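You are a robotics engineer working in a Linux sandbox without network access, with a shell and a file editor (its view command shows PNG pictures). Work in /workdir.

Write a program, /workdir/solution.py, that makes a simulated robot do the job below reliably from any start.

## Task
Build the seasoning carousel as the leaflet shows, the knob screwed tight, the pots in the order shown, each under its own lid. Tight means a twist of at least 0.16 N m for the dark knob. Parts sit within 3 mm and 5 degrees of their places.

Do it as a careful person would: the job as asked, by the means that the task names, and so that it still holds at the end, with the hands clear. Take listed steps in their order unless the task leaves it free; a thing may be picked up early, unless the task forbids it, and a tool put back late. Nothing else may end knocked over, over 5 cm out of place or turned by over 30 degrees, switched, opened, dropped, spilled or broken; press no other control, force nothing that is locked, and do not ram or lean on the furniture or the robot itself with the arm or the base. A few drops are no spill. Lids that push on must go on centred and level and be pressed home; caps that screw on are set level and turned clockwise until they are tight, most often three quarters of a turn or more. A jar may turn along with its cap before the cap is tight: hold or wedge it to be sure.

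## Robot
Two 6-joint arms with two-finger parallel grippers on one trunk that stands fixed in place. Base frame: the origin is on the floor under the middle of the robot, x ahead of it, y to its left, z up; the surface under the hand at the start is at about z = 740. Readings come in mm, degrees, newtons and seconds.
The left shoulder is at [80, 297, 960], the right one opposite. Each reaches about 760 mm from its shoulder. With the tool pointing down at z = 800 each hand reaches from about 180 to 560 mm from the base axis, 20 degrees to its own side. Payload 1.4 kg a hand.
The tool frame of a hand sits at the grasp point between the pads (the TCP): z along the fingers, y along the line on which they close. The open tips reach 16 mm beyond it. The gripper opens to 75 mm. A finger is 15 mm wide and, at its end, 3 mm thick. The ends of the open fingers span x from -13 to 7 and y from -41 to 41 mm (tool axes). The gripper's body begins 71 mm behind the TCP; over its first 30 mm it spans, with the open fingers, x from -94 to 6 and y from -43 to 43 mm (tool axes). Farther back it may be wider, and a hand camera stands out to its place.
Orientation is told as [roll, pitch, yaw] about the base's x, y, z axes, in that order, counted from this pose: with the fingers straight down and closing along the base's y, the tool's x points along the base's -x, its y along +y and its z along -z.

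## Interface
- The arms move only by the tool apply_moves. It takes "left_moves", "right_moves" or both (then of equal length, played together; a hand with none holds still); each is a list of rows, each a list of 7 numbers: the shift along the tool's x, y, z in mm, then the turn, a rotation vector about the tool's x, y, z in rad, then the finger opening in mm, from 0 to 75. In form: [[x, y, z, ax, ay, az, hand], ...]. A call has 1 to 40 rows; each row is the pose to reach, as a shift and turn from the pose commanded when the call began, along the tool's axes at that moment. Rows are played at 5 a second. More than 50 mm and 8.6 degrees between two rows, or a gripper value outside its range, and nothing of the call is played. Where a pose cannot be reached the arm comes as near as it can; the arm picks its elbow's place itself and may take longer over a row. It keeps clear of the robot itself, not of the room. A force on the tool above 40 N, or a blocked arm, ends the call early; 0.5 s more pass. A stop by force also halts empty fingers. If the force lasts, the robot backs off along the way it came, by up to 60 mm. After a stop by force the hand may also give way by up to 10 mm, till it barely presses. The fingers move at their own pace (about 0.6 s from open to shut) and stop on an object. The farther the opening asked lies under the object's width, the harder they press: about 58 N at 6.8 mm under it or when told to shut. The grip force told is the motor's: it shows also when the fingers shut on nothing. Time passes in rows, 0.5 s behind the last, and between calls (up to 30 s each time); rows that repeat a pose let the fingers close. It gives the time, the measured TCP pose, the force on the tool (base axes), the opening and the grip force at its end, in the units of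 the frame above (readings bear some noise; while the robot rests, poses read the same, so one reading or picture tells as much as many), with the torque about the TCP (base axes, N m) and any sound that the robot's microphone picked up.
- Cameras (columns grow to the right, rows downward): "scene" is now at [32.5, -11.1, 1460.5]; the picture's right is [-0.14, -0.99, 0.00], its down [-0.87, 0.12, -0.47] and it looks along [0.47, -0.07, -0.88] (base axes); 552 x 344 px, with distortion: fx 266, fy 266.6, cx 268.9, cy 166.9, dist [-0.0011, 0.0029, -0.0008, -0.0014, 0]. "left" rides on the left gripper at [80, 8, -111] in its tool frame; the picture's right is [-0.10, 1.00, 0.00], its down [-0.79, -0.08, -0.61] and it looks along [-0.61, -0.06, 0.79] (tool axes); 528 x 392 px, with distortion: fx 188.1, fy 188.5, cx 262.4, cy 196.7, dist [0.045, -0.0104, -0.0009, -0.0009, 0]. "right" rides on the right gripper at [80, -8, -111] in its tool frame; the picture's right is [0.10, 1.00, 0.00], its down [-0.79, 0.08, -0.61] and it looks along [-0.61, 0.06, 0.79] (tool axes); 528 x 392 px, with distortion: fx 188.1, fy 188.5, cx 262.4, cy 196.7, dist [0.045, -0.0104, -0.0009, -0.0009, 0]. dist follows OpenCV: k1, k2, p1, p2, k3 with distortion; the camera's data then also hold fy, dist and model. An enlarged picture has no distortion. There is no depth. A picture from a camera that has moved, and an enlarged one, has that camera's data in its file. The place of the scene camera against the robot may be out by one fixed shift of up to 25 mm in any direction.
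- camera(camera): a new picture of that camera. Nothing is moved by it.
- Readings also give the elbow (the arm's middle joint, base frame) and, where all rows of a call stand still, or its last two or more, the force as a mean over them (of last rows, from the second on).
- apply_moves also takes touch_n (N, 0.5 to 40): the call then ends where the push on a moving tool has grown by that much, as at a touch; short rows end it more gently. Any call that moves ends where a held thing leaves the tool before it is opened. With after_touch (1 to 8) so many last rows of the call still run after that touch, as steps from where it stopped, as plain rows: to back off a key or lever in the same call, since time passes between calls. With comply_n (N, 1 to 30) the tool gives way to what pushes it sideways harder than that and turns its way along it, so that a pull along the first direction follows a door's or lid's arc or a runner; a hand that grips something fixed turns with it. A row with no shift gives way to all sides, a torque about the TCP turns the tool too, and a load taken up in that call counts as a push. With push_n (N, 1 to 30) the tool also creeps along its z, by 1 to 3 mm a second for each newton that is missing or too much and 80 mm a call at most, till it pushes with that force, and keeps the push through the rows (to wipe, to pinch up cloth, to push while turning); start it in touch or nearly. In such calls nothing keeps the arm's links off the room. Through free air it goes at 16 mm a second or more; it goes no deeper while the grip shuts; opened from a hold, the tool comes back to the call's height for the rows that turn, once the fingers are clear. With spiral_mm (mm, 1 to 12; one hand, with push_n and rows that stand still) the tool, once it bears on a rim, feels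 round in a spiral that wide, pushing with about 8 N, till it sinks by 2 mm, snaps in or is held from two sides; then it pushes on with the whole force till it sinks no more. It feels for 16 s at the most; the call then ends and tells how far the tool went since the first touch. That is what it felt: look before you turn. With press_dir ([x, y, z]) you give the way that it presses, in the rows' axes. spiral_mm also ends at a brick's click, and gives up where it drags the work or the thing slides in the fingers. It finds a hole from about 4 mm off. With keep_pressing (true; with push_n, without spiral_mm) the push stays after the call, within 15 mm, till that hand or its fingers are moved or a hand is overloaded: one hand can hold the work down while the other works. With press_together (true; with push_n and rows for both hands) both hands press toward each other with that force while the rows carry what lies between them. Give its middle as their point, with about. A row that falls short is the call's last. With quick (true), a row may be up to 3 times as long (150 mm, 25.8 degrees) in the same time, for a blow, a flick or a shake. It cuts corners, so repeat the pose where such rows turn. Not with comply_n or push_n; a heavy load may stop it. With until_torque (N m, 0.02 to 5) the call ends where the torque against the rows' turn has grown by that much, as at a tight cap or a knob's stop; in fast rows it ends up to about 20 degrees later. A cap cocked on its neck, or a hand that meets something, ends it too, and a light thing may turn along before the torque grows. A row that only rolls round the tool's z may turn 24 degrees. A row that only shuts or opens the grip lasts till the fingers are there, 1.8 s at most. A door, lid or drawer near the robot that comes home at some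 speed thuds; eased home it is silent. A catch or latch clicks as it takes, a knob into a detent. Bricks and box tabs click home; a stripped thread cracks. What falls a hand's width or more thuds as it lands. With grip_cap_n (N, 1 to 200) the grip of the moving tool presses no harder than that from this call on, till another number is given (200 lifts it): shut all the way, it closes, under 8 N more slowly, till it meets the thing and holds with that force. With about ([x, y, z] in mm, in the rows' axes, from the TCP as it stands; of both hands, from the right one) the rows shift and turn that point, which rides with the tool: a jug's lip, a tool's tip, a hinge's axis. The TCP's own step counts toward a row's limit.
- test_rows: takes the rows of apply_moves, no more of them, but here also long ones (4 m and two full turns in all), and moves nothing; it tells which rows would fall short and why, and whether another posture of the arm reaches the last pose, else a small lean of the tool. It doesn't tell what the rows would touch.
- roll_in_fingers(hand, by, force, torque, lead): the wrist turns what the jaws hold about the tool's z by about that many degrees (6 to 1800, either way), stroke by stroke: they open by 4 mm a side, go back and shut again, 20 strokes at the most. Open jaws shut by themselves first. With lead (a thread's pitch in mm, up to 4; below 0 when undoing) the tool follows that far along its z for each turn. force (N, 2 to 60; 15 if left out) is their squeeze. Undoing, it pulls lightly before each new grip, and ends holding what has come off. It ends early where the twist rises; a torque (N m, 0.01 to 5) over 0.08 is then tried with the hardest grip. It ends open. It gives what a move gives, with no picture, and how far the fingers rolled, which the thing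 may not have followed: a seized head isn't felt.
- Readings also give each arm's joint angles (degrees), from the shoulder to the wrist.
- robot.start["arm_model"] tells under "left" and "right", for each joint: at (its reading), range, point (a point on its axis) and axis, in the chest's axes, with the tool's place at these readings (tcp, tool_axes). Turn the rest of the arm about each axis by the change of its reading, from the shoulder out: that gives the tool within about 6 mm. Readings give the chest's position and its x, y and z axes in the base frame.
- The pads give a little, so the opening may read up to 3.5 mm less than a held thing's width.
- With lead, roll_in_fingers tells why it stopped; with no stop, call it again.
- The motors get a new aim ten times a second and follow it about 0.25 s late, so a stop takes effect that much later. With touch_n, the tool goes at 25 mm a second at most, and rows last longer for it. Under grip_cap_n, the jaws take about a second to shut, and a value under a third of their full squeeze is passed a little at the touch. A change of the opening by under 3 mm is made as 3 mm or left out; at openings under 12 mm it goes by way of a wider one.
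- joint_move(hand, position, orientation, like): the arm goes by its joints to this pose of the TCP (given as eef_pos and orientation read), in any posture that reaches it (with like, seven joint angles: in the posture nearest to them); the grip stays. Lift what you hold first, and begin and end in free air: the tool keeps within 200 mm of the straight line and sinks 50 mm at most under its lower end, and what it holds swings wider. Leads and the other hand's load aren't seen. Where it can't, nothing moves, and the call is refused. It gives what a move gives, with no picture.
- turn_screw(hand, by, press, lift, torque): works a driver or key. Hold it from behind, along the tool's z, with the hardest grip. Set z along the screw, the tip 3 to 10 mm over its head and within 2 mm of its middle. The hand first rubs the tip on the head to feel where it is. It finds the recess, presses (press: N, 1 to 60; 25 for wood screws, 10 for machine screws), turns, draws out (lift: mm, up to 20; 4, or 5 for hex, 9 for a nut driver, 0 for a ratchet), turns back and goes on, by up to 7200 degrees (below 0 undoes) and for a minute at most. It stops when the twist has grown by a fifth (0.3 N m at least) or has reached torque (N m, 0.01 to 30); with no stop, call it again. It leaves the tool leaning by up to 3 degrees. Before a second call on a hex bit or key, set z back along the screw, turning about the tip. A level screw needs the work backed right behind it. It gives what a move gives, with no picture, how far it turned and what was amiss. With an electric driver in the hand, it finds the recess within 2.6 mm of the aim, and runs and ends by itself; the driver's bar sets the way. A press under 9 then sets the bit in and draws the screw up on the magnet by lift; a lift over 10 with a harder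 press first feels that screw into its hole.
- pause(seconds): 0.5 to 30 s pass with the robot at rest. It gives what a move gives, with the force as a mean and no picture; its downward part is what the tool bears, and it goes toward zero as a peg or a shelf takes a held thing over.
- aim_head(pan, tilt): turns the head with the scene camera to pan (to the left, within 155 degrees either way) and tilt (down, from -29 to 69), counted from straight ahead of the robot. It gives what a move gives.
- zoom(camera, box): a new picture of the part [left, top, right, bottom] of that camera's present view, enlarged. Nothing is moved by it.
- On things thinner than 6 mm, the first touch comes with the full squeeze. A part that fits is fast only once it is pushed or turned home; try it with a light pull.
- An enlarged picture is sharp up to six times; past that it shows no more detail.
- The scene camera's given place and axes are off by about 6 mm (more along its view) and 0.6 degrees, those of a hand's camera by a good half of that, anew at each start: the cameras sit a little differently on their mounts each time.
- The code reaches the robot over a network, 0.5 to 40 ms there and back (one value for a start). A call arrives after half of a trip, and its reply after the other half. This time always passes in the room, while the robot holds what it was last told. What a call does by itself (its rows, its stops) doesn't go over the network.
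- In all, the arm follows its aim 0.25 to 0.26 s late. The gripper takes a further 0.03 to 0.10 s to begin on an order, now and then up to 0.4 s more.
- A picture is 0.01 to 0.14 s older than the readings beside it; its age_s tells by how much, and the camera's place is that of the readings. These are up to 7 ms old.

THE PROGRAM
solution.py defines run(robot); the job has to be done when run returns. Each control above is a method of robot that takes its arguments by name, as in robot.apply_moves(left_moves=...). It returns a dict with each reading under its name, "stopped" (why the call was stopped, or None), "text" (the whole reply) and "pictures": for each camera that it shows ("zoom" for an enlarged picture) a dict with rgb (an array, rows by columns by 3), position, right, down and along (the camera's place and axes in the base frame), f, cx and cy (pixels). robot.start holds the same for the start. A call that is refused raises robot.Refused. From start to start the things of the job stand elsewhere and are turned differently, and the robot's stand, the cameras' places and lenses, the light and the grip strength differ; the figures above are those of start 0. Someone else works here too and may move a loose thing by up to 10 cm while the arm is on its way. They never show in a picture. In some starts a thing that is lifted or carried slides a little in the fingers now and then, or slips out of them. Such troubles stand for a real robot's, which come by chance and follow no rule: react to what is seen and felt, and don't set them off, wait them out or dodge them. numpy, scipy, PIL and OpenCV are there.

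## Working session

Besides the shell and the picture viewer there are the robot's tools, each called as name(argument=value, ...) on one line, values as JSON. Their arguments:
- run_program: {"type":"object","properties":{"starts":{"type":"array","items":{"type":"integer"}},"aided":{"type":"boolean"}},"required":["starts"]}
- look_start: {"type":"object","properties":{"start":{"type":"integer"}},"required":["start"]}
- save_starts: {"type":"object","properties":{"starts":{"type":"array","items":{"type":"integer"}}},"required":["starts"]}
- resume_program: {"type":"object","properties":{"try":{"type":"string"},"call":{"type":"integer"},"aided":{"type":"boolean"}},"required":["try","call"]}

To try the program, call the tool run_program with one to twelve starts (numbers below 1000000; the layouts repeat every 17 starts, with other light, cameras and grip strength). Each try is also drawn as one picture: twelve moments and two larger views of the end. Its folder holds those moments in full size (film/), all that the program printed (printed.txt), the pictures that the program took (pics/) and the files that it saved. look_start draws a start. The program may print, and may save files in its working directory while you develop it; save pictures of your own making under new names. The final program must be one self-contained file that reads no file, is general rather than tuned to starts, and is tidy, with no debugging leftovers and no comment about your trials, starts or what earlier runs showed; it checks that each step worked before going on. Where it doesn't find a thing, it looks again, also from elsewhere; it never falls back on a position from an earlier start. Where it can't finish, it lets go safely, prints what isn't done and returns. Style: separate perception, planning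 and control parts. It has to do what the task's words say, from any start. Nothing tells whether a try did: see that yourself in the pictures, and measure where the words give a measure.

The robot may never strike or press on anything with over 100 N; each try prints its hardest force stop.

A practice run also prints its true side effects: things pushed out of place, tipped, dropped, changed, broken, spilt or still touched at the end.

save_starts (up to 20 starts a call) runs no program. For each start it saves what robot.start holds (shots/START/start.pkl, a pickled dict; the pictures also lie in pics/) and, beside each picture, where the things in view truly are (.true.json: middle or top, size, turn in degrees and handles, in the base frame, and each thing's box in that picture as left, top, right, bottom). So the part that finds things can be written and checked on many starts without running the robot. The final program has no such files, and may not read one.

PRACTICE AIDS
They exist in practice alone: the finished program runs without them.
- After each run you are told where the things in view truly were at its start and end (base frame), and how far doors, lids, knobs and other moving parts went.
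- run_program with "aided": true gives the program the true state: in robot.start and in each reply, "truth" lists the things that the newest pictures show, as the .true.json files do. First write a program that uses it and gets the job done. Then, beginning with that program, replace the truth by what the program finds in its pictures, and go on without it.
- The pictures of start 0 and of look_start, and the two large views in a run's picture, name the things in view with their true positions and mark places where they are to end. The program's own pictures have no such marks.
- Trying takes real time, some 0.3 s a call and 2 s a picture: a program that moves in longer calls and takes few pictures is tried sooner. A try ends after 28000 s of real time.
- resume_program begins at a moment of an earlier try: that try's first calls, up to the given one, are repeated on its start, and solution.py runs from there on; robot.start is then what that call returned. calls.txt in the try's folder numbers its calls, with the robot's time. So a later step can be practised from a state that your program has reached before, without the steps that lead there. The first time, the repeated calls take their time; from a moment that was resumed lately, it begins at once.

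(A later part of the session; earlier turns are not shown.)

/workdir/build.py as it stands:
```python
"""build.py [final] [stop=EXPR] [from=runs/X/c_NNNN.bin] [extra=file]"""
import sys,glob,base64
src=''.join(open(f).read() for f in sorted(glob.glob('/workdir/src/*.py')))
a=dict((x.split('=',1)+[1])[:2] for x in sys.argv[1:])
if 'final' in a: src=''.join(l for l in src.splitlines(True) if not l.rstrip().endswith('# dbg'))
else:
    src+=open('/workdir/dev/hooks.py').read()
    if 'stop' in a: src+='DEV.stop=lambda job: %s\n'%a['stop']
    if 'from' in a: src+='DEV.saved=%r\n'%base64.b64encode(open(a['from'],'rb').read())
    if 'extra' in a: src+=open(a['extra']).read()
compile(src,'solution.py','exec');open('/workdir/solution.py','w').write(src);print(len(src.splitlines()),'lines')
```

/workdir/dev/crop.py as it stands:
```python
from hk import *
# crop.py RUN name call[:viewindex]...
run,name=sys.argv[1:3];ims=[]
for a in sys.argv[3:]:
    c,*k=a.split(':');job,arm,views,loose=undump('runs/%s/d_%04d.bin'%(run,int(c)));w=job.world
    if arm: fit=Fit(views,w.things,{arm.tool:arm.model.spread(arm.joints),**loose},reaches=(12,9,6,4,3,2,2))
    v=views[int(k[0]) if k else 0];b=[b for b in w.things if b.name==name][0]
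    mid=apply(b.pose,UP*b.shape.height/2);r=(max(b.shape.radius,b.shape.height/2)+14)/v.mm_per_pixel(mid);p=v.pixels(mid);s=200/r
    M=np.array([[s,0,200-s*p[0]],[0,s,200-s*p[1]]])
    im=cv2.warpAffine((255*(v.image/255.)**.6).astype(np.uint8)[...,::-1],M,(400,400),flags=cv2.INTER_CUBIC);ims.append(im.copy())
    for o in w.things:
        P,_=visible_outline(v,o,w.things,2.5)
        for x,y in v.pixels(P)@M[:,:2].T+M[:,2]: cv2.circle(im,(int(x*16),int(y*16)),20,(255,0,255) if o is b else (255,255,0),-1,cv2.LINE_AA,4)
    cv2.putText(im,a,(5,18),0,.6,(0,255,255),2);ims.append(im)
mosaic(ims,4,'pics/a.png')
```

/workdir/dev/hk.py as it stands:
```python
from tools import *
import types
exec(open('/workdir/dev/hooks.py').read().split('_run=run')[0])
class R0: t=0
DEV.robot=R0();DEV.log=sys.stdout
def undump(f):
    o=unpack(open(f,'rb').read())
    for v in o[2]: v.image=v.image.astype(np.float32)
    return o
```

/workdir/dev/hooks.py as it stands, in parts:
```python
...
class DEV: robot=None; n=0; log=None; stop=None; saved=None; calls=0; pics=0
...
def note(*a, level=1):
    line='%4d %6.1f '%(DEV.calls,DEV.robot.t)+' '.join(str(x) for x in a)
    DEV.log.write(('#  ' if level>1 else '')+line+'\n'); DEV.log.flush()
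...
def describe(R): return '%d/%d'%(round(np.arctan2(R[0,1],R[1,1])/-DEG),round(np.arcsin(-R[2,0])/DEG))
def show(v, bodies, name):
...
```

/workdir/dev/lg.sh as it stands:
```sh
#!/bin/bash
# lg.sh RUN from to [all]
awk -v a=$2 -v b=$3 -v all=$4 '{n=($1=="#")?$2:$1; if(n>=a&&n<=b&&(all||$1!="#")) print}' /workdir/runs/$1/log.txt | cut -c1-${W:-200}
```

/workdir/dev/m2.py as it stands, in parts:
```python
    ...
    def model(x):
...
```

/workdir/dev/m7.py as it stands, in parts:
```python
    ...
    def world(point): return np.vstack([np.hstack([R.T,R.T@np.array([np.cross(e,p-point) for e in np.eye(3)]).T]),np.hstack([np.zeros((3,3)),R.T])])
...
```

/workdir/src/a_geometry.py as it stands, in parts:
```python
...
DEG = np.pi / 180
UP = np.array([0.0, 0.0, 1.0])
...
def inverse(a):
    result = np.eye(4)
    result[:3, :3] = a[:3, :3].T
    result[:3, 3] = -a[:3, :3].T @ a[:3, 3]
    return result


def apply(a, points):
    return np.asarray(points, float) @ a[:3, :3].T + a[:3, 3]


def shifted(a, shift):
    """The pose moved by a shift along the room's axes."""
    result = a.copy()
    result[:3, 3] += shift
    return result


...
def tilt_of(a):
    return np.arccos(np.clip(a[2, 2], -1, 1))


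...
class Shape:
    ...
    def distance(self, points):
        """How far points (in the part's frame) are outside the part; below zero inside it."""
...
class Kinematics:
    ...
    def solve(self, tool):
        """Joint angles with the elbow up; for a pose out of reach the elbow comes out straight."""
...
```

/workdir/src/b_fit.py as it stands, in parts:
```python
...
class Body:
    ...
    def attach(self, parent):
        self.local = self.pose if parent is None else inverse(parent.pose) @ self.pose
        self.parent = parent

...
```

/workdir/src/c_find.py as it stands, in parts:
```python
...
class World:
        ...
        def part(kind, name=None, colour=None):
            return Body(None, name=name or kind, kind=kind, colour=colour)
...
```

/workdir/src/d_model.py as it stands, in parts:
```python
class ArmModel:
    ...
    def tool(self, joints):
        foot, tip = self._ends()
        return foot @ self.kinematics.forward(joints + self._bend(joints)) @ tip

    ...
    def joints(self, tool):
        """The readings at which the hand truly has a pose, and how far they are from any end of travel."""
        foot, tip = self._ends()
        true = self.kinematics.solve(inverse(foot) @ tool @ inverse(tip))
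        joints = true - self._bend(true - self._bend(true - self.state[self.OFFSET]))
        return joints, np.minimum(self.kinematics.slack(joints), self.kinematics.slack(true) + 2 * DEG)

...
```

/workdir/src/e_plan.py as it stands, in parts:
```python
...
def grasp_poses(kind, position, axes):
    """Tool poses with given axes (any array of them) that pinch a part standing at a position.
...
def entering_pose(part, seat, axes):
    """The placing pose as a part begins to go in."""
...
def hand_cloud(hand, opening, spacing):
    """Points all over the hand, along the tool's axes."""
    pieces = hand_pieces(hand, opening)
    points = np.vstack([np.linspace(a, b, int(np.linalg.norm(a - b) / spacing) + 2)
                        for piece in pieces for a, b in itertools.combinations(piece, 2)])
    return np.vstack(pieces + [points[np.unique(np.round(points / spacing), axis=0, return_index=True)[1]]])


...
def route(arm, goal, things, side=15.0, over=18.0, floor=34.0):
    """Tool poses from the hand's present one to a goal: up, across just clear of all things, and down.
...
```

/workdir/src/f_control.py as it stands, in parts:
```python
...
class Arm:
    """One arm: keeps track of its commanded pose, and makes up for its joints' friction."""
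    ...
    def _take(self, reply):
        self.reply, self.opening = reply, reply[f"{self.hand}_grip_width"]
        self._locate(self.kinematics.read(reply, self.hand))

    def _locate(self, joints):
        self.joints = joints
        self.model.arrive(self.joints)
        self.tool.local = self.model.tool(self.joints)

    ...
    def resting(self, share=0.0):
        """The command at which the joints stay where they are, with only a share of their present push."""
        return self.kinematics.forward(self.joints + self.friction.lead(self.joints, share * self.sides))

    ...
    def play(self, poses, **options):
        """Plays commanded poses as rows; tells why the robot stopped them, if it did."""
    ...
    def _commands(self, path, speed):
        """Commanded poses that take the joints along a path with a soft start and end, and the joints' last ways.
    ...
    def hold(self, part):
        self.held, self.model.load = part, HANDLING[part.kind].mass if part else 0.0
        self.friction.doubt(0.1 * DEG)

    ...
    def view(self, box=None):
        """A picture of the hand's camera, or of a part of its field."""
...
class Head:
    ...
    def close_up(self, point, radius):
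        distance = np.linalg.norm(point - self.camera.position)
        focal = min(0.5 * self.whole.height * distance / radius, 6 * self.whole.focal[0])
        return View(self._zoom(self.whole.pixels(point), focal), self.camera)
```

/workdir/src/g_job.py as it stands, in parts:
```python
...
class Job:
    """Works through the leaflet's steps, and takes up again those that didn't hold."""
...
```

```bash
cd /workdir; dev/lg.sh 031_start51 508 536; echo;  dev/lg.sh 031_start51 608 700 | cut -c1-170 | grep -v 'verify'
```

```text
 509  808.0 look 0.69 392 |  1.46 [-0.59 -0.34 -0.62  0.09 -0.07 -0.05] | green pot 0.66 [ 0.65  0.97  0.    0.    0.   -0.  ]
 511  811.4 grasp off [-0.1   0.7  -0.63]
 512  812.5 width 44.8 50.6 [-0.3  0.8 -1.2]
 514  818.1 look 0.82 530 |  0.86 [ 0.01 -0.66  0.23 -0.01  0.06 -0.04] | green pot 0.96 [-0.06 -1.14  0.34 -1.26  1.2   0.04] | platter 0.76 [ 0.16  0.06 -0.02 -0.06 -0.01  0.04]
 514  818.1 align 24 [ 0.53 -1.76 -2.68] tilt 2.0
 518  822.4 searched green pot 0.40 0.31 1.8
 518  822.4 look 0.82 510 |  2.25 [ 1.19 -0.34  1.16 -0.01  0.06 -0.03] | green pot 0.33 [-0.94 -1.28  2.69 -0.07  0.09  0.03] | platter 0.81 [ 0.12 -0.11  0.15 -0.01 -0.04  0.14]
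 518  822.4 align 5 [-0.63 -1.38  1.17] tilt 0.8
 522  826.5 look 0.82 498 |  0.86 [ 0.33 -0.05  0.43 -0.01  0.03 -0.03] | green pot 0.31 [-0.05 -0.09 -0.57 -0.01  0.    0.03] | platter 0.80 [-0.01 -0.05  0.06  0.01 -0.01 -0.02]
 522  826.5 align 5 [ 0.12 -0.14 -0.19] tilt 0.2
 523  828.3 lower to -2.0: 8.6 [3.6  3.39] [-2.0, -1.8, 4.3]
 525  829.8 searched green pot 0.80 0.55 2.2
 525  829.8 look 0.82 526 |  1.71 [ 0.53  1.68  0.24  0.04  0.04 -0.14] | green pot 0.95 [ 0.54  2.83 -4.94  0.06 -0.12  0.07] | platter 0.74 [ 0.15  0.31 -0.   -0.04  0.05 -0.27]
 525  829.8 align 24 [ 1.77  3.51 -1.24] tilt 0.7
 528  833.3 look 0.84 558 |  2.18 [-1.03  0.41 -0.52 -0.16 -0.06 -0.04] | green pot 0.85 [-0.26  0.47  1.08  0.25 -0.14  0.15] | platter 0.78 [-0.16  0.05 -0.08  0.    0.02  0.24]
 528  833.3 align 5 [-0.2   0.14  2.38] tilt 0.9
 529  835.1 lower to -2.0: -0.3 [ 1.53 -0.6 ] [-0.7, -0.8, 1.2]
 534  838.5 look 0.80 927 |  2.35 [ 1.52  0.32  0.96  0.01  0.08 -0.04] | green pot 0.77 [-1.2  -0.38 -0.22  0.24  1.06 -0.08] | platter 0.75 [-0.45 -0.3  -0.05 -0.04 -0.03 -0.07]
 534  838.5 seated green pot [-0.83  0.03 -0.16] tilt 1.1
 534  838.5 MOVE red pot right cost 0.6 0/39 40/39 [ 689.05 -305.33  740.  ] -> [564.     5.29 777.76]
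 536  843.2 look 0.83 86 |  0.88 [-0.31  0.88 -0.53 -0.07  0.   -0.02] | red pot 0.83 [ 0.56 -1.23 -0.   -0.   -0.   -0.  ]

 610  927.4 loose
 610  927.4 survey, lost [] missing []
 610  927.4 MOVE green lid left cost 0.3 -60/33 -20/33 [306.32 -16.85 740.  ] -> [562.02  98.29 812.87]
 612  936.3 look 0.72 349 |  0.96 [ 0.36 -0.13  0.12  0.03 -0.09 -0.06] | green lid 0.66 [-0.34  0.96  0.   -0.    0.    0.  ]
 615  939.4 look 0.69 340 |  0.74 [-0.07  0.03 -0.28 -0.03 -0.06 -0.04] | green lid 0.62 [-0.23  0.28  0.   -0.    0.   -0.  ]
 619  945.3 grasp off [ 0.41 -0.12 -1.26]
 620  946.4 width 13.4 47.3 [ 3.21 -3.57  1.04]
 622  950.4 searched green lid 0.64 0.59 1.8
 622  950.4 look 0.69 403 |  1.81 [ 0.09 -1.93 -0.34  0.18  0.01  0.07] | green lid 0.56 [-2.56  0.14  4.49  2.93  1.88 -0.13] | green pot 0.63 [ 0.03  0.55  0.01  0.1  -
 622  950.4 align 24 [-3.89 -0.4  -0.59] tilt 13.4
 625  953.6 look 0.71 418 |  1.68 [ 0.84 -0.76  0.39  0.07  0.04 -0.03] | green lid 0.59 [-0.82 -0.21 -0.79  0.37  0.31 -0.02] | green pot 0.61 [ 0.07  0.38  0.15  0.08 -
 625  953.6 align 5 [-0.72 -0.58 -1.39] tilt 9.6
 626  955.7 dipped [ 8.48 -3.65  5.22] [5.6, -2.0, 3.2]
 627  957.4 forward [ 7.18 -2.35 10.45] [-7.2, 3.6, 1.4]
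 628  959.3 lower to -2.0: 10.1 [ 7.5  -3.78] [4.9, -2.3, 0.4]
 630  961.1 look 0.74 411 |  0.67 [-0.1  -0.65 -0.33  0.05 -0.    0.02] | green lid 0.53 [-0.46 -0.5  -0.04  0.17  0.1  -0.04] | green pot 0.58 [ 0.96 -0.87  0.02  0.03  
 630  961.1 align 24 [-2.55  1.5  -0.6 ] tilt 9.5
 634  965.8 look 0.72 429 |  0.50 [ 0.21 -0.04  0.28 -0.01 -0.    0.01] | green lid 0.66 [ 0.09 -0.19 -0.35  0.11  0.05 -0.01] | green pot 0.66 [-0.37 -0.1   0.12  0.02 -
 634  965.8 align 5 [ 0.54  0.34 -0.79] tilt 9.6
 635  967.9 dipped [ 5.63 -3.39  6.32] [8.1, -3.8, 1.4]
 636  969.5 forward [ 6.97 -1.5  10.26] [-8.3, 2.3, 1.3]
 637  971.4 lower to -2.0: 9.5 [ 7.98 -4.03] [5.3, -2.8, 1.2]
 639  973.2 look 0.71 395 |  1.05 [ 0.27 -0.62 -0.7   0.06  0.01  0.02] | green lid 0.53 [-0.7  -0.03  0.08 -0.11 -0.09 -0.06] | green pot 0.64 [ 2.26 -1.55  0.01  0.04  
 639  973.2 align 24 [-3.97  0.41 -1.39] tilt 9.3
 643  977.7 look 0.76 444 |  0.65 [ 0.28 -0.06  0.37 -0.01  0.    0.01] | green lid 0.69 [ 0.15 -0.32 -0.5   0.01 -0.02 -0.01] | green pot 0.67 [-0.18  0.2   0.14  0.01 -
 643  977.7 align 5 [ 0.4   0.19 -2.59] tilt 9.3
 644  979.4 dipped [ 7.16 -4.54  4.64] [5.9, -1.7, 4.0]
 645  980.9 forward [ 8.49 -2.22  9.81] [-3.1, 0.8, 1.1]
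 646  982.9 lower to -2.0: 9.4 [ 7.81 -3.2 ] [5.3, -2.1, 0.4]
 648  984.6 look 0.73 405 |  0.65 [-0.25 -0.62 -0.14  0.03 -0.03  0.02] | green lid 0.59 [-0.16 -0.86 -0.01 -0.25 -0.2  -0.04] | green pot 0.68 [ 0.75 -0.78 -0.05  0.02  
 648  984.6 align 24 [-1.28  1.18 -2.93] tilt 8.9
 652  989.2 look 0.74 431 |  0.70 [ 0.44 -0.38  0.18  0.01 -0.01  0.04] | green lid 0.71 [-0.33 -0.16 -0.48 -0.03 -0.04 -0.04] | green pot 0.56 [-0.06  0.11 -0.01  0.    
 652  989.2 align 5 [-0.04 -0.29  0.46] tilt 9.2
 653  991.1 dipped [ 2.83 -2.34  5.05] [0.2, 0.3, 4.3]
 654  992.7 forward [ 5.35 -0.5   9.75] [-11.3, 4.7, -0.2]
 655  994.6 lower to -2.0: 9.3 [ 7.56 -3.68] [6.0, -2.7, 0.0]
 655  994.6 TROUBLE the green lid doesn't go in
 657  998.9 look 0.52 16 |  0.00 [0. 0. 0. 0. 0. 0.] | green lid 0.52 [ 0.65 -1.1  -0.4  -0.54 -0.39  0.  ]
 659 1000.4 look 0.60 18 |  0.00 [0. 0. 0. 0. 0. 0.] | green lid 0.60 [ 0.67 -1.17 -0.4  -0.43 -0.36  0.01]
 659 1000.4 align 24 [ 1.    1.62 -0.42] tilt 0.7
 661 1003.4 lower to -2.0: 2.5 [3.   0.05] [1.0, -0.2, 2.7]
 665 1006.9 look 0.67 30 |  1.59 [ 1.23  0.09  0.45 -0.    0.03 -0.  ] | green lid 0.67 [ 2.56 -5.59  0.   -0.   -0.    0.  ]
 676 1011.7 loose
 676 1011.7 survey, lost [] missing []
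 676 1011.7 MOVE green lid left cost 0.4 0/36 -20/36 [650.74 267.79 740.  ] -> [565.84  94.13 813.25]
 678 1018.7 look 0.61 27 |  0.49 [-0.31  0.33 -0.2  -0.01  0.   -0.02] | green lid 0.61 [-0.84  0.38  0.   -0.   -0.   -0.  ]
 680 1020.2 look 0.70 35 |  0.24 [ 0.16 -0.09 -0.07 -0.    0.01  0.01] | green lid 0.70 [ 0.8  -0.73 -0.   -0.    0.   -0.  ]
 683 1024.5 grasp off [-1.33 -0.23  0.63]
 684 1025.6 width 13.4 48.7 [-1.32  0.18  0.55]
 686 1028.6 look 0.73 405 |  1.17 [-0.64  0.88 -0.46 -0.    0.02 -0.08] | green lid 0.77 [0.66 0.01 0.3  0.88 0.83 0.05] | green pot 0.64 [0.31 0.1  0.07 0.03 0.01 0.03] 
 686 1028.6 align 24 [-1.19  2.68 -2.47] tilt 10.6
 690 1033.3 look 0.74 433 |  0.49 [ 0.16  0.42  0.03 -0.01 -0.02 -0.01] | green lid 0.87 [ 0.29  0.24 -0.16  0.04  0.07  0.01] | green pot 0.52 [ 0.07 -0.22  0.15  0.05  
 690 1033.3 align 5 [-1.57  0.85 -2.02] tilt 9.2
 692 1034.8 look 0.74 429 |  0.76 [ 0.13  0.39  0.09 -0.02  0.01  0.01] | green lid 0.90 [ 0.33  0.19 -0.2  -0.02 -0.02 -0.  ] | green pot 0.48 [-0.05 -0.23  0.06 -0.   -
 692 1034.8 align 5 [-0.04 -0.31 -0.55] tilt 8.7
 693 1036.9 dipped [-1.07  0.22 -1.34] [-1.2, 0.8, 2.4]
 694 1038.4 forward [ 0.85 -1.71  2.17] [-7.7, 4.6, -0.7]
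 695 1040.4 lower to -2.0: 0.8 [ 1.38 -2.  ] [5.8, -1.6, -0.4]
 700 1043.7 look 0.81 1145 |  1.30 [ 0.72 -0.25  0.31  0.11 -0.    0.01] | green lid 0.89 [-0.06 -2.61 -0.39  0.18  0.35 -2.27] | green pot 0.69 [ 1.32 -1.1  -0.26 -0.15 
 700 1043.7 seated green lid [ 0.46 -0.9  -0.12] tilt 0.4
 700 1043.7 MOVE red lid right cost 0.7 60/39 30/39 [338.13  88.8  740.  ] -> [556.85  -0.38 812.92]
```

```bash
cd /workdir; sed -n '84,88p' runs/031_start75/calls.txt | cut -c1-300; python dev/crop.py 031_start51 'green pot' 514 518 522 525; cp pics/a.png pics/b.png; python dev/crop.py 031_start51 'green lid' 622 634 652 690;  python -c "
import cv2,numpy as np
cv2.imwrite('pics/a.png',np.vstack([cv2.imread('pics/b.png'),cv2.imread('pics/a.png')])[::1])
im=cv2.imread('pics/a.png');cv2.imwrite('pics/a.png',cv2.resize(im,None,fx=.8,fy=.8,interpolation=cv2.INTER_AREA))"
```

```text
84 144.5 s apply_moves
85 149.7 s apply_moves
86 150.5 s joint_move
87 154.7 s apply_moves
88 154.8 s camera
```

View /workdir/pics/a.png

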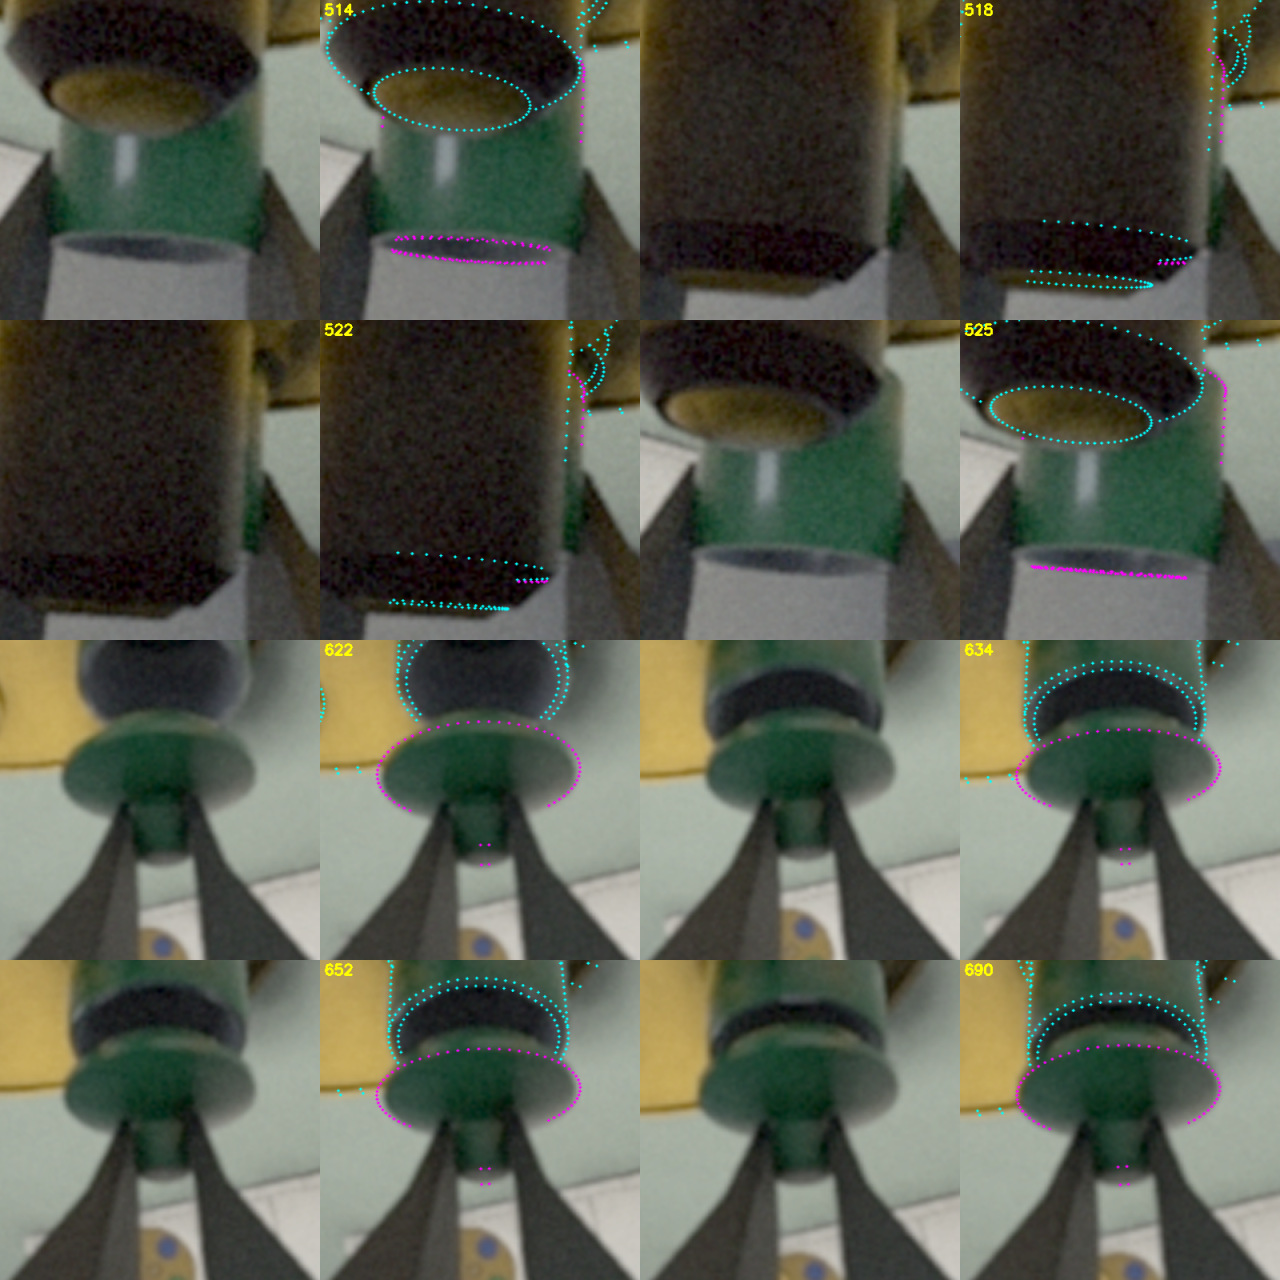

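```bash
cd /workdir; grep -l "left the tool\|slipped out" runs/0*/log.txt | tr '\n' ' '; grep -h "left the tool\|slipped out" runs/015*/log.txt runs/01[6-9]*/log.txt | cut -c1-120 | head; cat > dev/t54.py <<'E'
from hk import *
job,arm,views,loose=undump('/workdir/runs/031_start75/d_0077.bin');w=job.world;m=job.move
arm._locate(arm.model.joints(grasp_poses('cage',w.cage.position,m.pick))[0]);w.cage.attach(arm.tool);arm.hold(w.cage);arm.grip=23;arm.opening=30
goal=shifted(entering_pose(w.cage,m.seat,m.put),UP*72)
print(describe(m.pick),describe(m.put),m.cost)
T=route(arm,goal,w.things);J,S=arm.model.joints(T)
cloud=hand_cloud('left',30,9.)
for t,j,s in list(zip(T,J,S))[::3]:
    P=apply(t,cloud);d=min((b.shape.distance(apply(inverse(b.pose),P)).min(),b.name) for b in w.things if b is not w.cage)
    print((t@w.cage.local)[:3,3].round(),describe(t[:3,:3]),(j/DEG).round(),'slack %.0f'%(s/DEG),'%.0f %s'%d)
E
cd dev; python t54.py
```

```text
runs/015_start18/log.txt runs/020_start35/log.txt runs/023_start41/log.txt runs/023_start43/log.txt   65  101.3 stopped stopped in row 6 (left hand): the held thing left the tool; the commanded pose is now the measured o
  66  102.1 TROUBLE the left arm was stopped (stopped in row 6 (left hand): the held thing left the tool; the commanded 
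<run_path>.Trouble: the left arm was stopped (stopped in row 6 (left hand): the held thing left the tool; the commanded 
-20/54 -50/54 3.7007685516893343
[709.  84. 740.] -20/54 [18. 81. 37. 14. 88. -2.] slack 7 30 tray
[709.  84. 763.] -20/54 [18. 78. 37. 16. 88. -2.] slack 7 41 tray
[709.  84. 786.] -20/54 [18. 76. 36. 19. 88. -2.] slack 7 59 tray
[709.  84. 801.] -20/54 [18. 75. 35. 22. 88. -2.] slack 6 73 tray
[694.  62. 805.] -22/54 [20. 71. 42. 19. 88. -2.] slack 11 73 tray
[679.  39. 810.] -25/54 [22. 68. 47. 17. 88. -2.] slack 14 75 tray
[664.  16. 814.] -27/54 [24. 65. 51. 15. 88. -2.] slack 16 79 red lid
[649.  -6. 819.] -29/54 [27. 64. 53. 15. 87. -2.] slack 18 71 red lid
[633. -29. 823.] -32/54 [29. 62. 55. 14. 87. -3.] slack 19 71 red lid
[618. -52. 828.] -34/54 [31. 61. 56. 15. 87. -3.] slack 19 76 red lid
[603. -74. 832.] -37/54 [34. 61. 56. 15. 87. -3.] slack 20 81 red lid
[587. -97. 837.] -39/54 [36. 60. 55. 16. 87. -3.] slack 19 94 red lid
[ 572. -120.  841.] -41/54 [38. 61. 54. 17. 87. -3.] slack 18 83 base
[ 557. -142.  843.] -44/54 [41. 61. 52. 18. 87. -3.] slack 17 59 base
[ 542. -165.  843.] -46/54 [43. 63. 50. 19. 87. -3.] slack 16 38 base
[ 526. -187.  843.] -48/54 [45. 64. 46. 21. 87. -3.] slack 13 30 base
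[ 516. -202.  843.] -50/54 [47. 66. 43. 23. 87. -3.] slack 11 32 base
```

```bash
cd /workdir; ls runs/031_start75/c_*|head -4; cat dev/d2c.py; cat > dev/x9.py <<'E'
def xb(self):
    move=self.move; arm,part=move.arm,move.part
    arm._take(self.robot._r.start)
    arm.grip=23.
    arm.command=arm.resting(1.0)
    part.attach(arm.tool);arm.hold(part)
    goal=shifted(entering_pose(part,move.seat,move.put),UP*72)
    T=route(arm,goal,self.world.things)
    poses,sides,idle=arm._commands(arm.model.joints(T)[0],150)
    for k in range(0,len(poses),3):
        arm.play(poses[k:k+3])
        note(k,part.position,'tilt %.1f'%(tilt_of(part.pose)/DEG),'cmd',arm.kinematics.solve(arm.command)/DEG,'lead',arm.lead/DEG,arm.reply['left_force'],arm.reply['text'][-200:].replace('\n','|') if k==0 else '')
Job.build=xb
E
cd dev; python d2c.py ../runs/031_start75/d_0077.bin; cd ..; python build.py from=runs/031_start75/c_0077.bin extra=dev/x9.py; grep -A12 '^ *11[5-8] \|^# *11[5-7] ' runs/026_start58/log.txt | grep follow | head -3 | cut -c1-220
```

```text
runs/031_start75/c_0036.bin
runs/031_start75/c_0062.bin
runs/031_start75/c_0073.bin
runs/031_start75/c_0107.bin
import sys
from hk import *
o=unpack(open(sys.argv[1],'rb').read()); n=int(sys.argv[1].split('_')[-1][:4])
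open(sys.argv[1].replace('d_','c_'),'wb').write(pack((o[0],n)))
2253 lines
#   116  176.2 follow left 18 miss [ 3.54 -0.62 -1.43 -6.16 -7.93  2.88] sides [ 1.  1.  1. -1.  1.  1.] lead [ 3.78 -0.26 -1.34 -7.91 -7.26  3.18] F [-5.9, 17.7, -0.2]
#   122  181.1 follow left 10 miss [ 3.84 -0.35 -1.06 -5.59 -8.52  3.17] sides [ 1. -1.  1. -1. -1.  1.] lead [ 4.57 -2.68 -1.09 -7.54 -9.01  3.87] F [7.6, 5.2, -3.3]
#   123  183.9 follow left 10 miss [ 3.37  0.3  -0.95 -6.05 -8.84  2.9 ] sides [ 1. -1. -1. -1. -1.  1.] lead [ 4.41 -2.38 -2.12 -8.18 -9.69  3.87] F [-0.2, 13.7, -3.3]
```

resume_program(try="031_start75", call=84)

```text
start 75: the program ran to its end; ended at 153 s after 8 calls; force stops 0; side effects: cr cage is still touched; picture: runs/032_start75/film.png
truly, at the start (base frame, mm): brass bush middle [272.0, -105.0, 766.0], turned 92.0 degrees; ball cage middle [699.0, 86.0, 752.0], turned 174.0 degrees; steel ball middle [610.0, 205.0, 750.0], turned -132.0 degrees; steel ball middle [481.0, 216.0, 750.0], turned -163.0 degrees; steel ball middle [646.0, -255.0, 750.0], turned -178.0 degrees; steel ball middle [305.0, 173.0, 750.0], turned 164.0 degrees; steel ball middle [303.0, 32.0, 750.0], turned 149.0 degrees; steel ball middle [403.0, -65.0, 750.0], turned 153.0 degrees; steel ball middle [353.0, 235.0, 750.0], turned 60.0 degrees; steel ball middle [332.0, 81.0, 750.0], turned -8.0 degrees; gold platter middle [639.0, -432.0, 756.0], turned 172.0 degrees; red pot middle [550.0, -615.0, 761.0], turned 52.0 degrees; red lid middle [638.0, -58.0, 754.0], turned -36.0 degrees; green pot middle [319.0, -169.0, 761.0], turned 36.0 degrees; green lid middle [733.0, -142.0, 754.0], turned -71.0 degrees; blue pot middle [382.0, -338.0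, 761.0], turned -54.0 degrees
truly, at the end (base frame, mm): brass bush middle [505.0, -200.0, 778.0], turned 42.0 degrees; ball cage middle [517.0, -211.0, 831.0], turned 145.0 degrees; steel ball middle [481.0, 216.0, 750.0], turned -163.0 degrees; steel ball middle [305.0, 173.0, 750.0], turned 164.0 degrees; steel ball middle [303.0, 32.0, 750.0], turned 149.0 degrees; steel ball middle [403.0, -65.0, 750.0], turned 153.0 degrees; steel ball middle [353.0, 235.0, 750.0], turned 60.0 degrees; steel ball middle [332.0, 81.0, 750.0], turned -8.0 degrees; gold platter middle [639.0, -432.0, 756.0], turned 172.0 degrees; red pot middle [550.0, -615.0, 761.0], turned 52.0 degrees; red lid middle [638.0, -58.0, 754.0], turned -36.0 degrees; green pot middle [319.0, -169.0, 761.0], turned 36.0 degrees; green lid middle [733.0, -142.0, 754.0], turned -71.0 degrees; blue pot middle [382.0, -338.0, 761.0], turned -54.0 degrees; blue lid middle [463.0, -421.0, 754.0], turned 27.0 degrees; yellow pot middle [375.0, -427.0, 761.0], turned -149.0 degrees
calls 85 pics 0 cpu 0
```

```bash
cd /workdir; cut -c1-330 runs/032_start75/log.txt; cat runs/032_start75/calls.txt | tail -9
```

```text
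  78  145.7 0 [714.4   86.2  806.36] tilt 1.0 cmd [17.39 74.3  32.41 21.85 87.73 -1.73] lead [-0.21 -1.8   0.2  -0.57 -0.45  0.28] [14.3, -5.0, -3.2]  1224.2]|left joints allow a turn about the tool's z of: [110.0, -120.0]|chest position: [-0.0, -0.1, 959.9]|chest axes: [[1.0, 0.0, 0.0], [0.0, 1.0, 0.0], [0.0, 0.0, 1.0]]|head pa
  79  146.9 3 [701.66  63.29 817.77] tilt 2.4 cmd [19.79 70.48 39.83 18.16 87.62 -2.48] lead [ 0.    0.38 -2.86  1.69 -0.78 -0.28] [-4.2, 1.2, -1.8] 
  80  148.0 6 [663.84   2.85 818.17] tilt 1.7 cmd [25.55 63.61 50.88 14.03 87.26 -2.71] lead [-0.04 -2.41  0.77  0.13 -0.85 -0.21] [5.9, -2.6, -3.6] 
  81  149.1 9 [604.47 -70.4  825.71] tilt 0.6 cmd [33.26 59.73 54.95 15.15 86.83 -2.99] lead [-0.21 -1.26 -2.36  2.24 -1.18 -0.28] [9.5, -5.5, -3.1] 
  82  150.3 12 [ 558.58 -149.72  845.19] tilt 1.0 cmd [41.07 63.1  49.63 18.56 86.45 -3.23] lead [-0.11  0.2   0.31  0.03 -1.22 -0.22] [-3.3, 3.8, -1.1] 
  83  151.4 15 [ 522.73 -201.96  829.72] tilt 0.6 cmd [46.78 67.9  41.26 22.13 86.21 -3.37] lead [ 0.38 -1.8   2.67 -1.56 -1.09 -0.05] [-13.8, 13.9, -1.3] 
  84  152.5 18 [ 523.24 -205.23  826.74] tilt 0.9 cmd [46.78 68.38 43.68 19.11 86.22 -3.37] lead [ 0.19 -1.26  3.64 -2.22 -1.2  -0.08] [0.3, 1.3, 1.5] 
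  85  153.4 21 [ 523.27 -205.26  826.49] tilt 0.9 cmd [46.78 68.38 43.68 19.11 86.22 -3.37] lead [ 0.19 -1.3   3.67 -2.21 -1.2  -0.08] [0.0, 1.1, 2.8] 
84 144.5 s apply_moves
85 145.7 s apply_moves
86 146.9 s apply_moves
87 148.0 s apply_moves
88 149.1 s apply_moves
89 150.3 s apply_moves
90 151.4 s apply_moves
91 152.5 s apply_moves
92 153.4 s apply_moves
```

```bash
cd /workdir; cat > dev/x9.py <<'E'
_f=Arm.follow
def ff(self,path,speed,free=True):
    if self.held:
        poses,sides,idle=self._commands(path,speed)
        for p in poses: note('row',(self.model.tool(self.kinematics.solve(p))@self.held.local)[:3,3],self.kinematics.solve(p)/DEG)
        self.play(poses,**OPT)
        note('end',self.held.position,'tilt %.1f'%(tilt_of(self.held.pose)/DEG),self.joints/DEG,self.lead/DEG,self.reply['left_force'],self.reply['stopped'])
        show(DEV.job.eyes.head.close_up(self.held.position,160),DEV.job.world.things,'x')
        v=self.view();show(v,DEV.job.world.things,'x')
        raise SystemExit
    _f(self,path,speed,free)
OPT={}
Arm.follow=ff
E
python build.py from=runs/031_start75/c_0073.bin extra=dev/x9.py
```

```text
2253 lines
```

resume_program(try="031_start75", call=73)

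```text
start 75: the program ran to its end; ended at 215 s after 52 calls; force stops 0; side effects: cr ball2 on the floor; cr ball rack was pushed out of place; cr cage is still touched; picture: runs/033_start75/film.png
truly, at the start (base frame, mm): brass bush middle [272.0, -105.0, 766.0], turned 92.0 degrees; ball cage middle [699.0, 86.0, 752.0], turned 174.0 degrees; steel ball middle [610.0, 205.0, 750.0], turned -132.0 degrees; steel ball middle [481.0, 216.0, 750.0], turned -163.0 degrees; steel ball middle [646.0, -255.0, 750.0], turned -178.0 degrees; steel ball middle [305.0, 173.0, 750.0], turned 164.0 degrees; steel ball middle [303.0, 32.0, 750.0], turned 149.0 degrees; steel ball middle [403.0, -65.0, 750.0], turned 153.0 degrees; steel ball middle [353.0, 235.0, 750.0], turned 60.0 degrees; steel ball middle [332.0, 81.0, 750.0], turned -8.0 degrees; gold platter middle [639.0, -432.0, 756.0], turned 172.0 degrees; red pot middle [550.0, -615.0, 761.0], turned 52.0 degrees; red lid middle [638.0, -58.0, 754.0], turned -36.0 degrees; green pot middle [319.0, -169.0, 761.0], turned 36.0 degrees; green lid middle [733.0, -142.0, 754.0], turned -71.0 degrees; blue pot middle [382.0, -338.0, 761.0], turned -54.0 degrees
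truly, at the end (base frame, mm): brass bush middle [505.0, -200.0, 778.0], turned 42.0 degrees; ball cage middle [507.0, -197.0, 843.0], turned 140.0 degrees; steel ball middle [549.0, 377.0, 750.0], turned -167.0 degrees; steel ball middle [646.0, -255.0, 750.0], turned -178.0 degrees; steel ball middle [305.0, 173.0, 750.0], turned 164.0 degrees; steel ball middle [303.0, 32.0, 750.0], turned 149.0 degrees; steel ball middle [403.0, -65.0, 750.0], turned 153.0 degrees; steel ball middle [332.0, 81.0, 750.0], turned -8.0 degrees; gold platter middle [639.0, -432.0, 756.0], turned 172.0 degrees; red lid middle [638.0, -58.0, 754.0], turned -36.0 degrees; green pot middle [319.0, -169.0, 761.0], turned 36.0 degrees; green lid middle [733.0, -142.0, 754.0], turned -71.0 degrees; blue pot middle [382.0, -338.0, 761.0], turned -54.0 degrees; blue lid middle [463.0, -421.0, 754.0], turned 27.0 degrees; yellow pot middle [375.0, -427.0, 761.0], turned -149.0 degrees; yellow lid middle [417.0, -583.0, 754.0], turned -28.0 degrees
calls 125 pics 18 cpu 18
```

```bash
cd /workdir; grep -v 'row\|watch' runs/033_start75/log.txt | cut -c1-210 | head -32; dev/lg.sh 031_start75 73 76 1
```

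```text
#    73  118.5 checkpoint
  73  118.5 MOVE cage left cost 3.7 -20/54 -50/54 [708.85  83.53 740.  ] -> [ 516.01 -202.36  756.67]
#    74  125.8 follow left 30 miss [0.06 0.1  1.27 0.18 0.1  0.31] sides [ 1.  1. -1. -1. -1. -1.] lead [ 0.22  1.48  0.38 -0.55 -0.33 -0.21] F [3.4, -0.1, 2.5]
  75  125.8 look 0.87 313 |  3.50 [ 1.26  1.52 -7.57 -0.1  -0.23  0.21] | cage 0.90 [ 0.83 -0.08 -0.   -0.    0.   -0.2 ]
#    76  128.4 follow left 9 miss [-0.19 -0.29 -0.11 -0.43 -0.17 -0.01] sides [ 0.98  1.   -1.    1.   -1.   -0.77] lead [ 0.01  1.14 -0.93  0.18 -0.53 -0.21] F [-2.2, 0.3, 1.4]
#    77  130.3 follow left 7 miss [ 0.04 -0.97  1.32 -0.99 -0.06 -0.06] sides [ 0.41  0.82 -1.    0.43  1.    1.  ] lead [ 0.05  0.18  0.5  -0.81  0.42  0.41] F [0.2, 0.5, 0.7]
#    78  132.3 follow left 7 miss [ 0.05  0.23 -1.13  0.8  -0.13 -0.  ] sides [ 0.52 -1.    1.   -1.    0.95  1.  ] lead [ 0.09 -1.04 -0.78  0.08  0.29  0.41] F [1.9, 0.0, -1.3]
#    79  134.2 follow left 7 miss [-0.05 -0.11  0.26 -0.03 -0.29 -0.2 ] sides [ 0.66 -0.88 -1.    0.12 -1.   -1.  ] lead [ 0.04 -1.15 -0.57  0.05 -0.74 -0.5 ] F [3.8, -1.1, -2.0]
  80  134.2 look 0.75 271 |  2.39 [ 1.79 -0.69 -1.95  0.1   0.08  0.11] | cage 0.79 [ 0.69 -1.83 -0.   -0.   -0.   -0.35]
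#    81  136.9 follow left 10 miss [ 0.05 -0.83  1.27 -1.47  0.32  0.15] sides [ 0.46  1.   -1.    1.   -1.   -1.  ] lead [ 0.07  0.59  0.46 -0.86 -0.47 -0.33] F [5.9, -1.9, 1.6]
#    82  138.9 follow left 7 miss [-0.1   0.17 -0.41  0.33  0.15  0.02] sides [ 0.59 -1.    1.   -1.   -0.8  -0.84] lead [-0.03 -1.07  0.05 -0.3  -0.33 -0.31] F [-3.3, 1.2, 0.2]
#    83  140.8 follow left 7 miss [ 0.08  1.22 -0.83 -0.01  0.1   0.06] sides [ 0.28 -0.89  1.   -1.    1.   -0.8 ] lead [ 0.04  0.14 -0.53 -0.6   0.5  -0.26] F [-7.1, 3.1, 0.1]
#    84  142.8 follow left 7 miss [ 0.01 -0.16 -0.51  0.45 -0.02 -0.1 ] sides [ 0.5   1.   -0.47 -1.    1.    1.  ] lead [ 0.04  1.22 -1.04 -0.14  0.47  0.29] F [-2.3, 1.9, 1.8]
#    85  144.7 follow left 7 miss [ 0.   -1.19  1.09 -0.   -0.06  0.08] sides [ 0.5   0.89 -1.    1.    1.    0.86] lead [0.04 0.03 0.28 0.59 0.4  0.37] F [2.8, -1.0, -0.2]
#    86  146.7 follow left 7 miss [-0.02  0.68 -1.9   0.67 -0.05  0.23] sides [ 0.49 -1.    1.    1.    0.91  1.  ] lead [ 0.02 -0.55 -1.62  1.26  0.35  0.58] F [-1.5, 0.2, -2.3]
  86  146.7 grasp off [-2.81  1.49 -3.77]
  87  148.4 width 30.1 58.2 [-3.3   2.26 -3.16]
  90  150.8 look 0.65 213 |  1.72 [ 0.05 -1.29 -1.37  0.2   0.11  0.06] | cage 0.66 [ 0.08 -1.1  -0.   -0.   -0.    1.43]
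#    91  153.5 follow left 10 miss [ 0.05 -2.48  3.25  0.01  0.01  0.07] sides [ 0.25  1.   -1.    1.    0.32  0.37] lead [ 0.   -1.08  2.46  0.67  0.12  0.25] F [12.2, -2.7, -1.0]
#    92  155.7 follow left 8 miss [-0.02  1.29 -2.48  1.25  0.05 -0.16] sides [ 0.39 -1.    1.    1.   -1.   -1.  ] lead [-0.02  0.14 -2.2   1.92 -0.49 -0.53] F [-10.8, 2.9, 0.2]
#    93  157.8 follow left 8 miss [ 0.03  0.03 -1.01  0.36  0.33  0.07] sides [ 0.33  1.   -1.    1.   -0.95 -1.  ] lead [ 0.01  1.45 -1.81  1.02 -0.16 -0.38] F [-4.2, 0.4, 1.9]
#    94  159.8 follow left 7 miss [-0.08 -1.01  0.56  0.64 -0.01 -0.3 ] sides [ 0.4   1.   -1.    1.   -0.28 -1.  ] lead [-0.08  0.44 -0.26  1.33 -0.18 -0.73] F [-0.2, 0.3, 0.3]
  94  159.8 grasp off [ 0.13 -1.26 -6.07]
  95  161.5 width 30.4 58.7 [ 1.73 -1.14 -4.99]
  98  164.0 look 0.64 187 |  2.63 [-0.4   0.58 -2.85 -0.09 -0.07  0.01] | cage 0.68 [ 5.97 -7.36 -0.   -0.   -0.    5.19]
  99  168.0 SOUND ['stops so far: 1']
left_eef_pos: [717.7, 81.1, 727.2]
left_orientation: [0.3, -51.5, -21.9]
left_force: [10.8, -3.7, -4.7]
left_mean force: [2.64, -0.87, 8.49]
left_torque: [-0.01, 0.06, -0.02]
left_grip_width: 50.2
#    73  118.3 base 0.92 [ 515.96 -202.35  739.67]
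  73  118.3 loose green pot 0.61
  73  118.3 verify bush 72 0.97 True yellow 0.86 0.54
  73  118.3 survey, lost [] missing []
#    73  118.3 checkpoint
  73  118.3 MOVE cage left cost 3.7 -20/54 -50/54 [708.85  83.53 740.  ] -> [ 516.01 -202.36  756.67]
#    74  127.7 follow left 30 miss [-0.04 -0.06  1.5   0.5  -0.09  0.3 ] sides [ 1.  1. -1. -1. -1. -1.] lead [ 0.12  1.32  0.61 -0.23 -0.52 -0.22] F [4.1, -1.2, 1.9]
  75  127.7 look 0.88 307 |  3.56 [ 1.2   1.58 -7.71 -0.11 -0.21  0.23] | cage 0.90 [ 0.87  0.15 -0.   -0.    0.   -0.16]
#    75  127.7 watch cage 0.90
#    76  130.3 follow left 9 miss [-0.04  0.68 -0.85  0.12 -0.03 -0.06] sides [ 0.9  1.  -1.   1.  -1.   1. ] lead [ 0.05  2.06 -1.66  0.8  -0.52  0.4 ] F [0.5, -0.1, 1.8]
```

View /workdir/runs/033_start75/film.png

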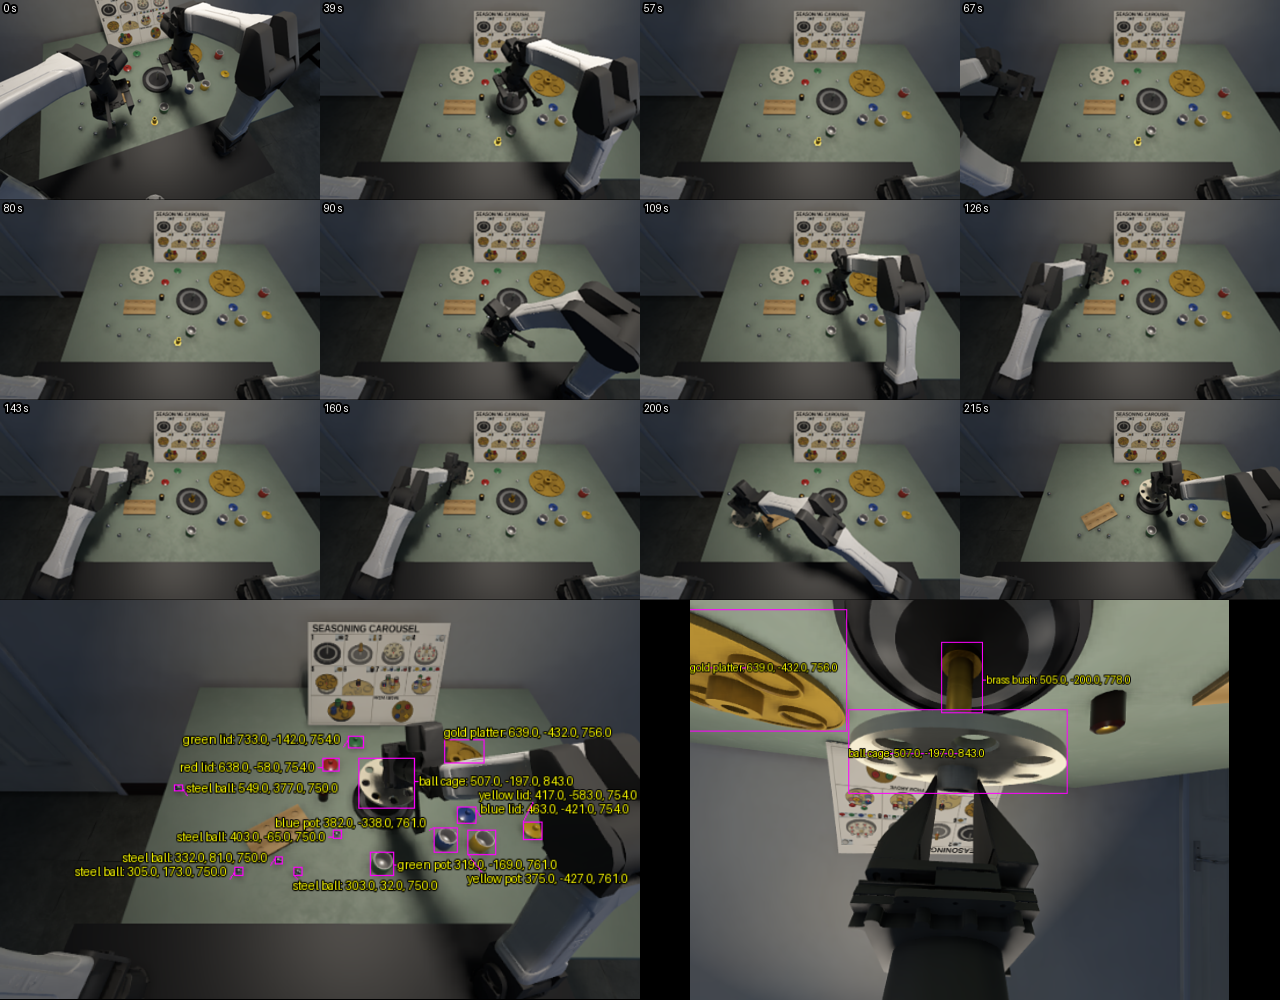

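```bash
cd /workdir; grep -v 'row \|watch' runs/033_start75/log.txt | cut -c1-250 | sed -n '26,60p'; grep -A8 "^ *99 " runs/033_start75/log.txt | head -0; sed -n '26,34p' runs/033_start75/calls.txt
```

```text
  99  168.0 SOUND ['stops so far: 1']
left_eef_pos: [717.7, 81.1, 727.2]
left_orientation: [0.3, -51.5, -21.9]
left_force: [10.8, -3.7, -4.7]
left_mean force: [2.64, -0.87, 8.49]
left_torque: [-0.01, 0.06, -0.02]
left_grip_width: 50.2
left_finger_force: 0.0
left_joint angles: [17.9, 91.7, 0.0, 21.4, 15.5, 87.1, -2.5]
left_
 100  168.8 SOUND ['stops so far: 1']
 101  177.4 SOUND ['heard: thud, thud', 'stops so far: 1']
 102  178.9 SOUND ['stops so far: 1']
#   102  178.9 follow left 44 miss [ 0.39 -0.32  0.29  0.25  0.46 -0.5 ] sides [-1.  1. -1.  1. -1.  1.] lead [-0.09  0.36 -0.47  0.82 -0.05 -0.16] F [-0.1, -2.3, -1.6]
#   112  178.9 base 0.93 [ 515.95 -202.39  739.67]
 112  178.9 loose cage 0.00 tray 0.07 green pot 0.57 ball 2 0.22 ball 7 0.00 ball 8 0.08
 112  178.9 survey, lost ['cage', 'tray', 'ball 2', 'ball 7', 'ball 8'] missing []
#   112  178.9 checkpoint
 112  178.9 MOVE cage right cost 1.3 60/48 10/48 [428.87 256.6  740.  ] -> [ 515.98 -202.4   756.67]
 113  199.8 SOUND ['stops so far: 1']
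#   113  199.8 follow right 30 miss [ 0.58 -0.38 -0.52  1.05  0.19  0.91] sides [ 1.  1. -1. -1. -1. -1.] lead [ 0.76  0.69 -1.28  0.42 -0.49  0.48] F [-0.9, -2.3, -0.6]
 114  199.8 look 0.88 236 |  1.94 [ 0.75  0.6  -2.68 -0.01  0.2   0.04] | cage 0.89 [ 0.25 -1.17 -0.    0.   -0.   -0.34]
 115  201.4 SOUND ['stops so far: 1']
#   115  201.4 follow right 4 miss [-0.22 -0.11 -0.48 -0.02 -0.49  0.11] sides [ 1.    1.   -1.    0.42 -1.   -1.  ] lead [ 0.6   0.82 -1.35  0.61 -1.03  0.14] F [-5.0, -7.7, 1.2]
 116  202.8 SOUND ['stops so far: 1']
#   116  202.8 follow right 4 miss [ 0.02 -0.42  0.01 -0.1  -0.04 -0.05] sides [ 0.64  0.94 -1.    0.38  1.    1.  ] lead [ 0.62  0.4  -0.93  0.51  0.35  1.2 ] F [-2.1, -5.4, 1.2]
 117  204.1 SOUND ['stops so far: 1']
#   117  204.1 follow right 4 miss [ 0.05 -0.3   1.18 -0.63 -0.03  0.04] sides [ 0.7  -1.   -0.98  0.24  0.97  1.  ] lead [ 0.66 -1.96  0.26 -0.13  0.32  1.26] F [-0.3, -1.9, -1.4]
 118  205.5 SOUND ['stops so far: 1']
#   118  205.5 follow right 4 miss [ 0.02 -0.47  1.12 -0.48  0.42  0.02] sides [ 0.87 -1.    1.   -1.   -1.   -1.  ] lead [ 0.68 -2.23  1.44 -0.87 -0.35  0.1 ] F [4.7, 7.6, -2.2]
 119  205.5 look 0.89 251 |  1.27 [ 0.89  1.28  0.11 -0.04  0.06 -0.03] | cage 0.87 [-0.02  0.1   0.    0.   -0.   -0.01]
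 120  207.1 SOUND ['stops so far: 1']
#   120  207.1 follow right 4 miss [-0.08 -0.59  0.29  0.16 -0.09  0.18] sides [ 1.    1.    1.   -1.    1.   -0.96] lead [ 0.63  0.21  0.72 -0.37  0.34  0.29] F [3.6, 5.5, 1.0]
 121  208.2 SOUND ['stops so far: 1']
#   121  208.2 follow right 3 miss [-0.02 -0.09  0.12  0.09  0.06 -0.13] sides [ 0.75  0.65  1.   -1.    1.    1.  ] lead [ 0.6   0.12  0.6  -0.4   0.45  1.1 ] F [1.5, 1.3, 1.4]
26 60.8 s apply_moves
27 62.0 s pause
28 62.0 s zoom
29 62.7 s camera
30 67.4 s apply_moves
31 68.6 s pause
32 68.6 s camera
33 73.2 s apply_moves
34 74.4 s pause
```

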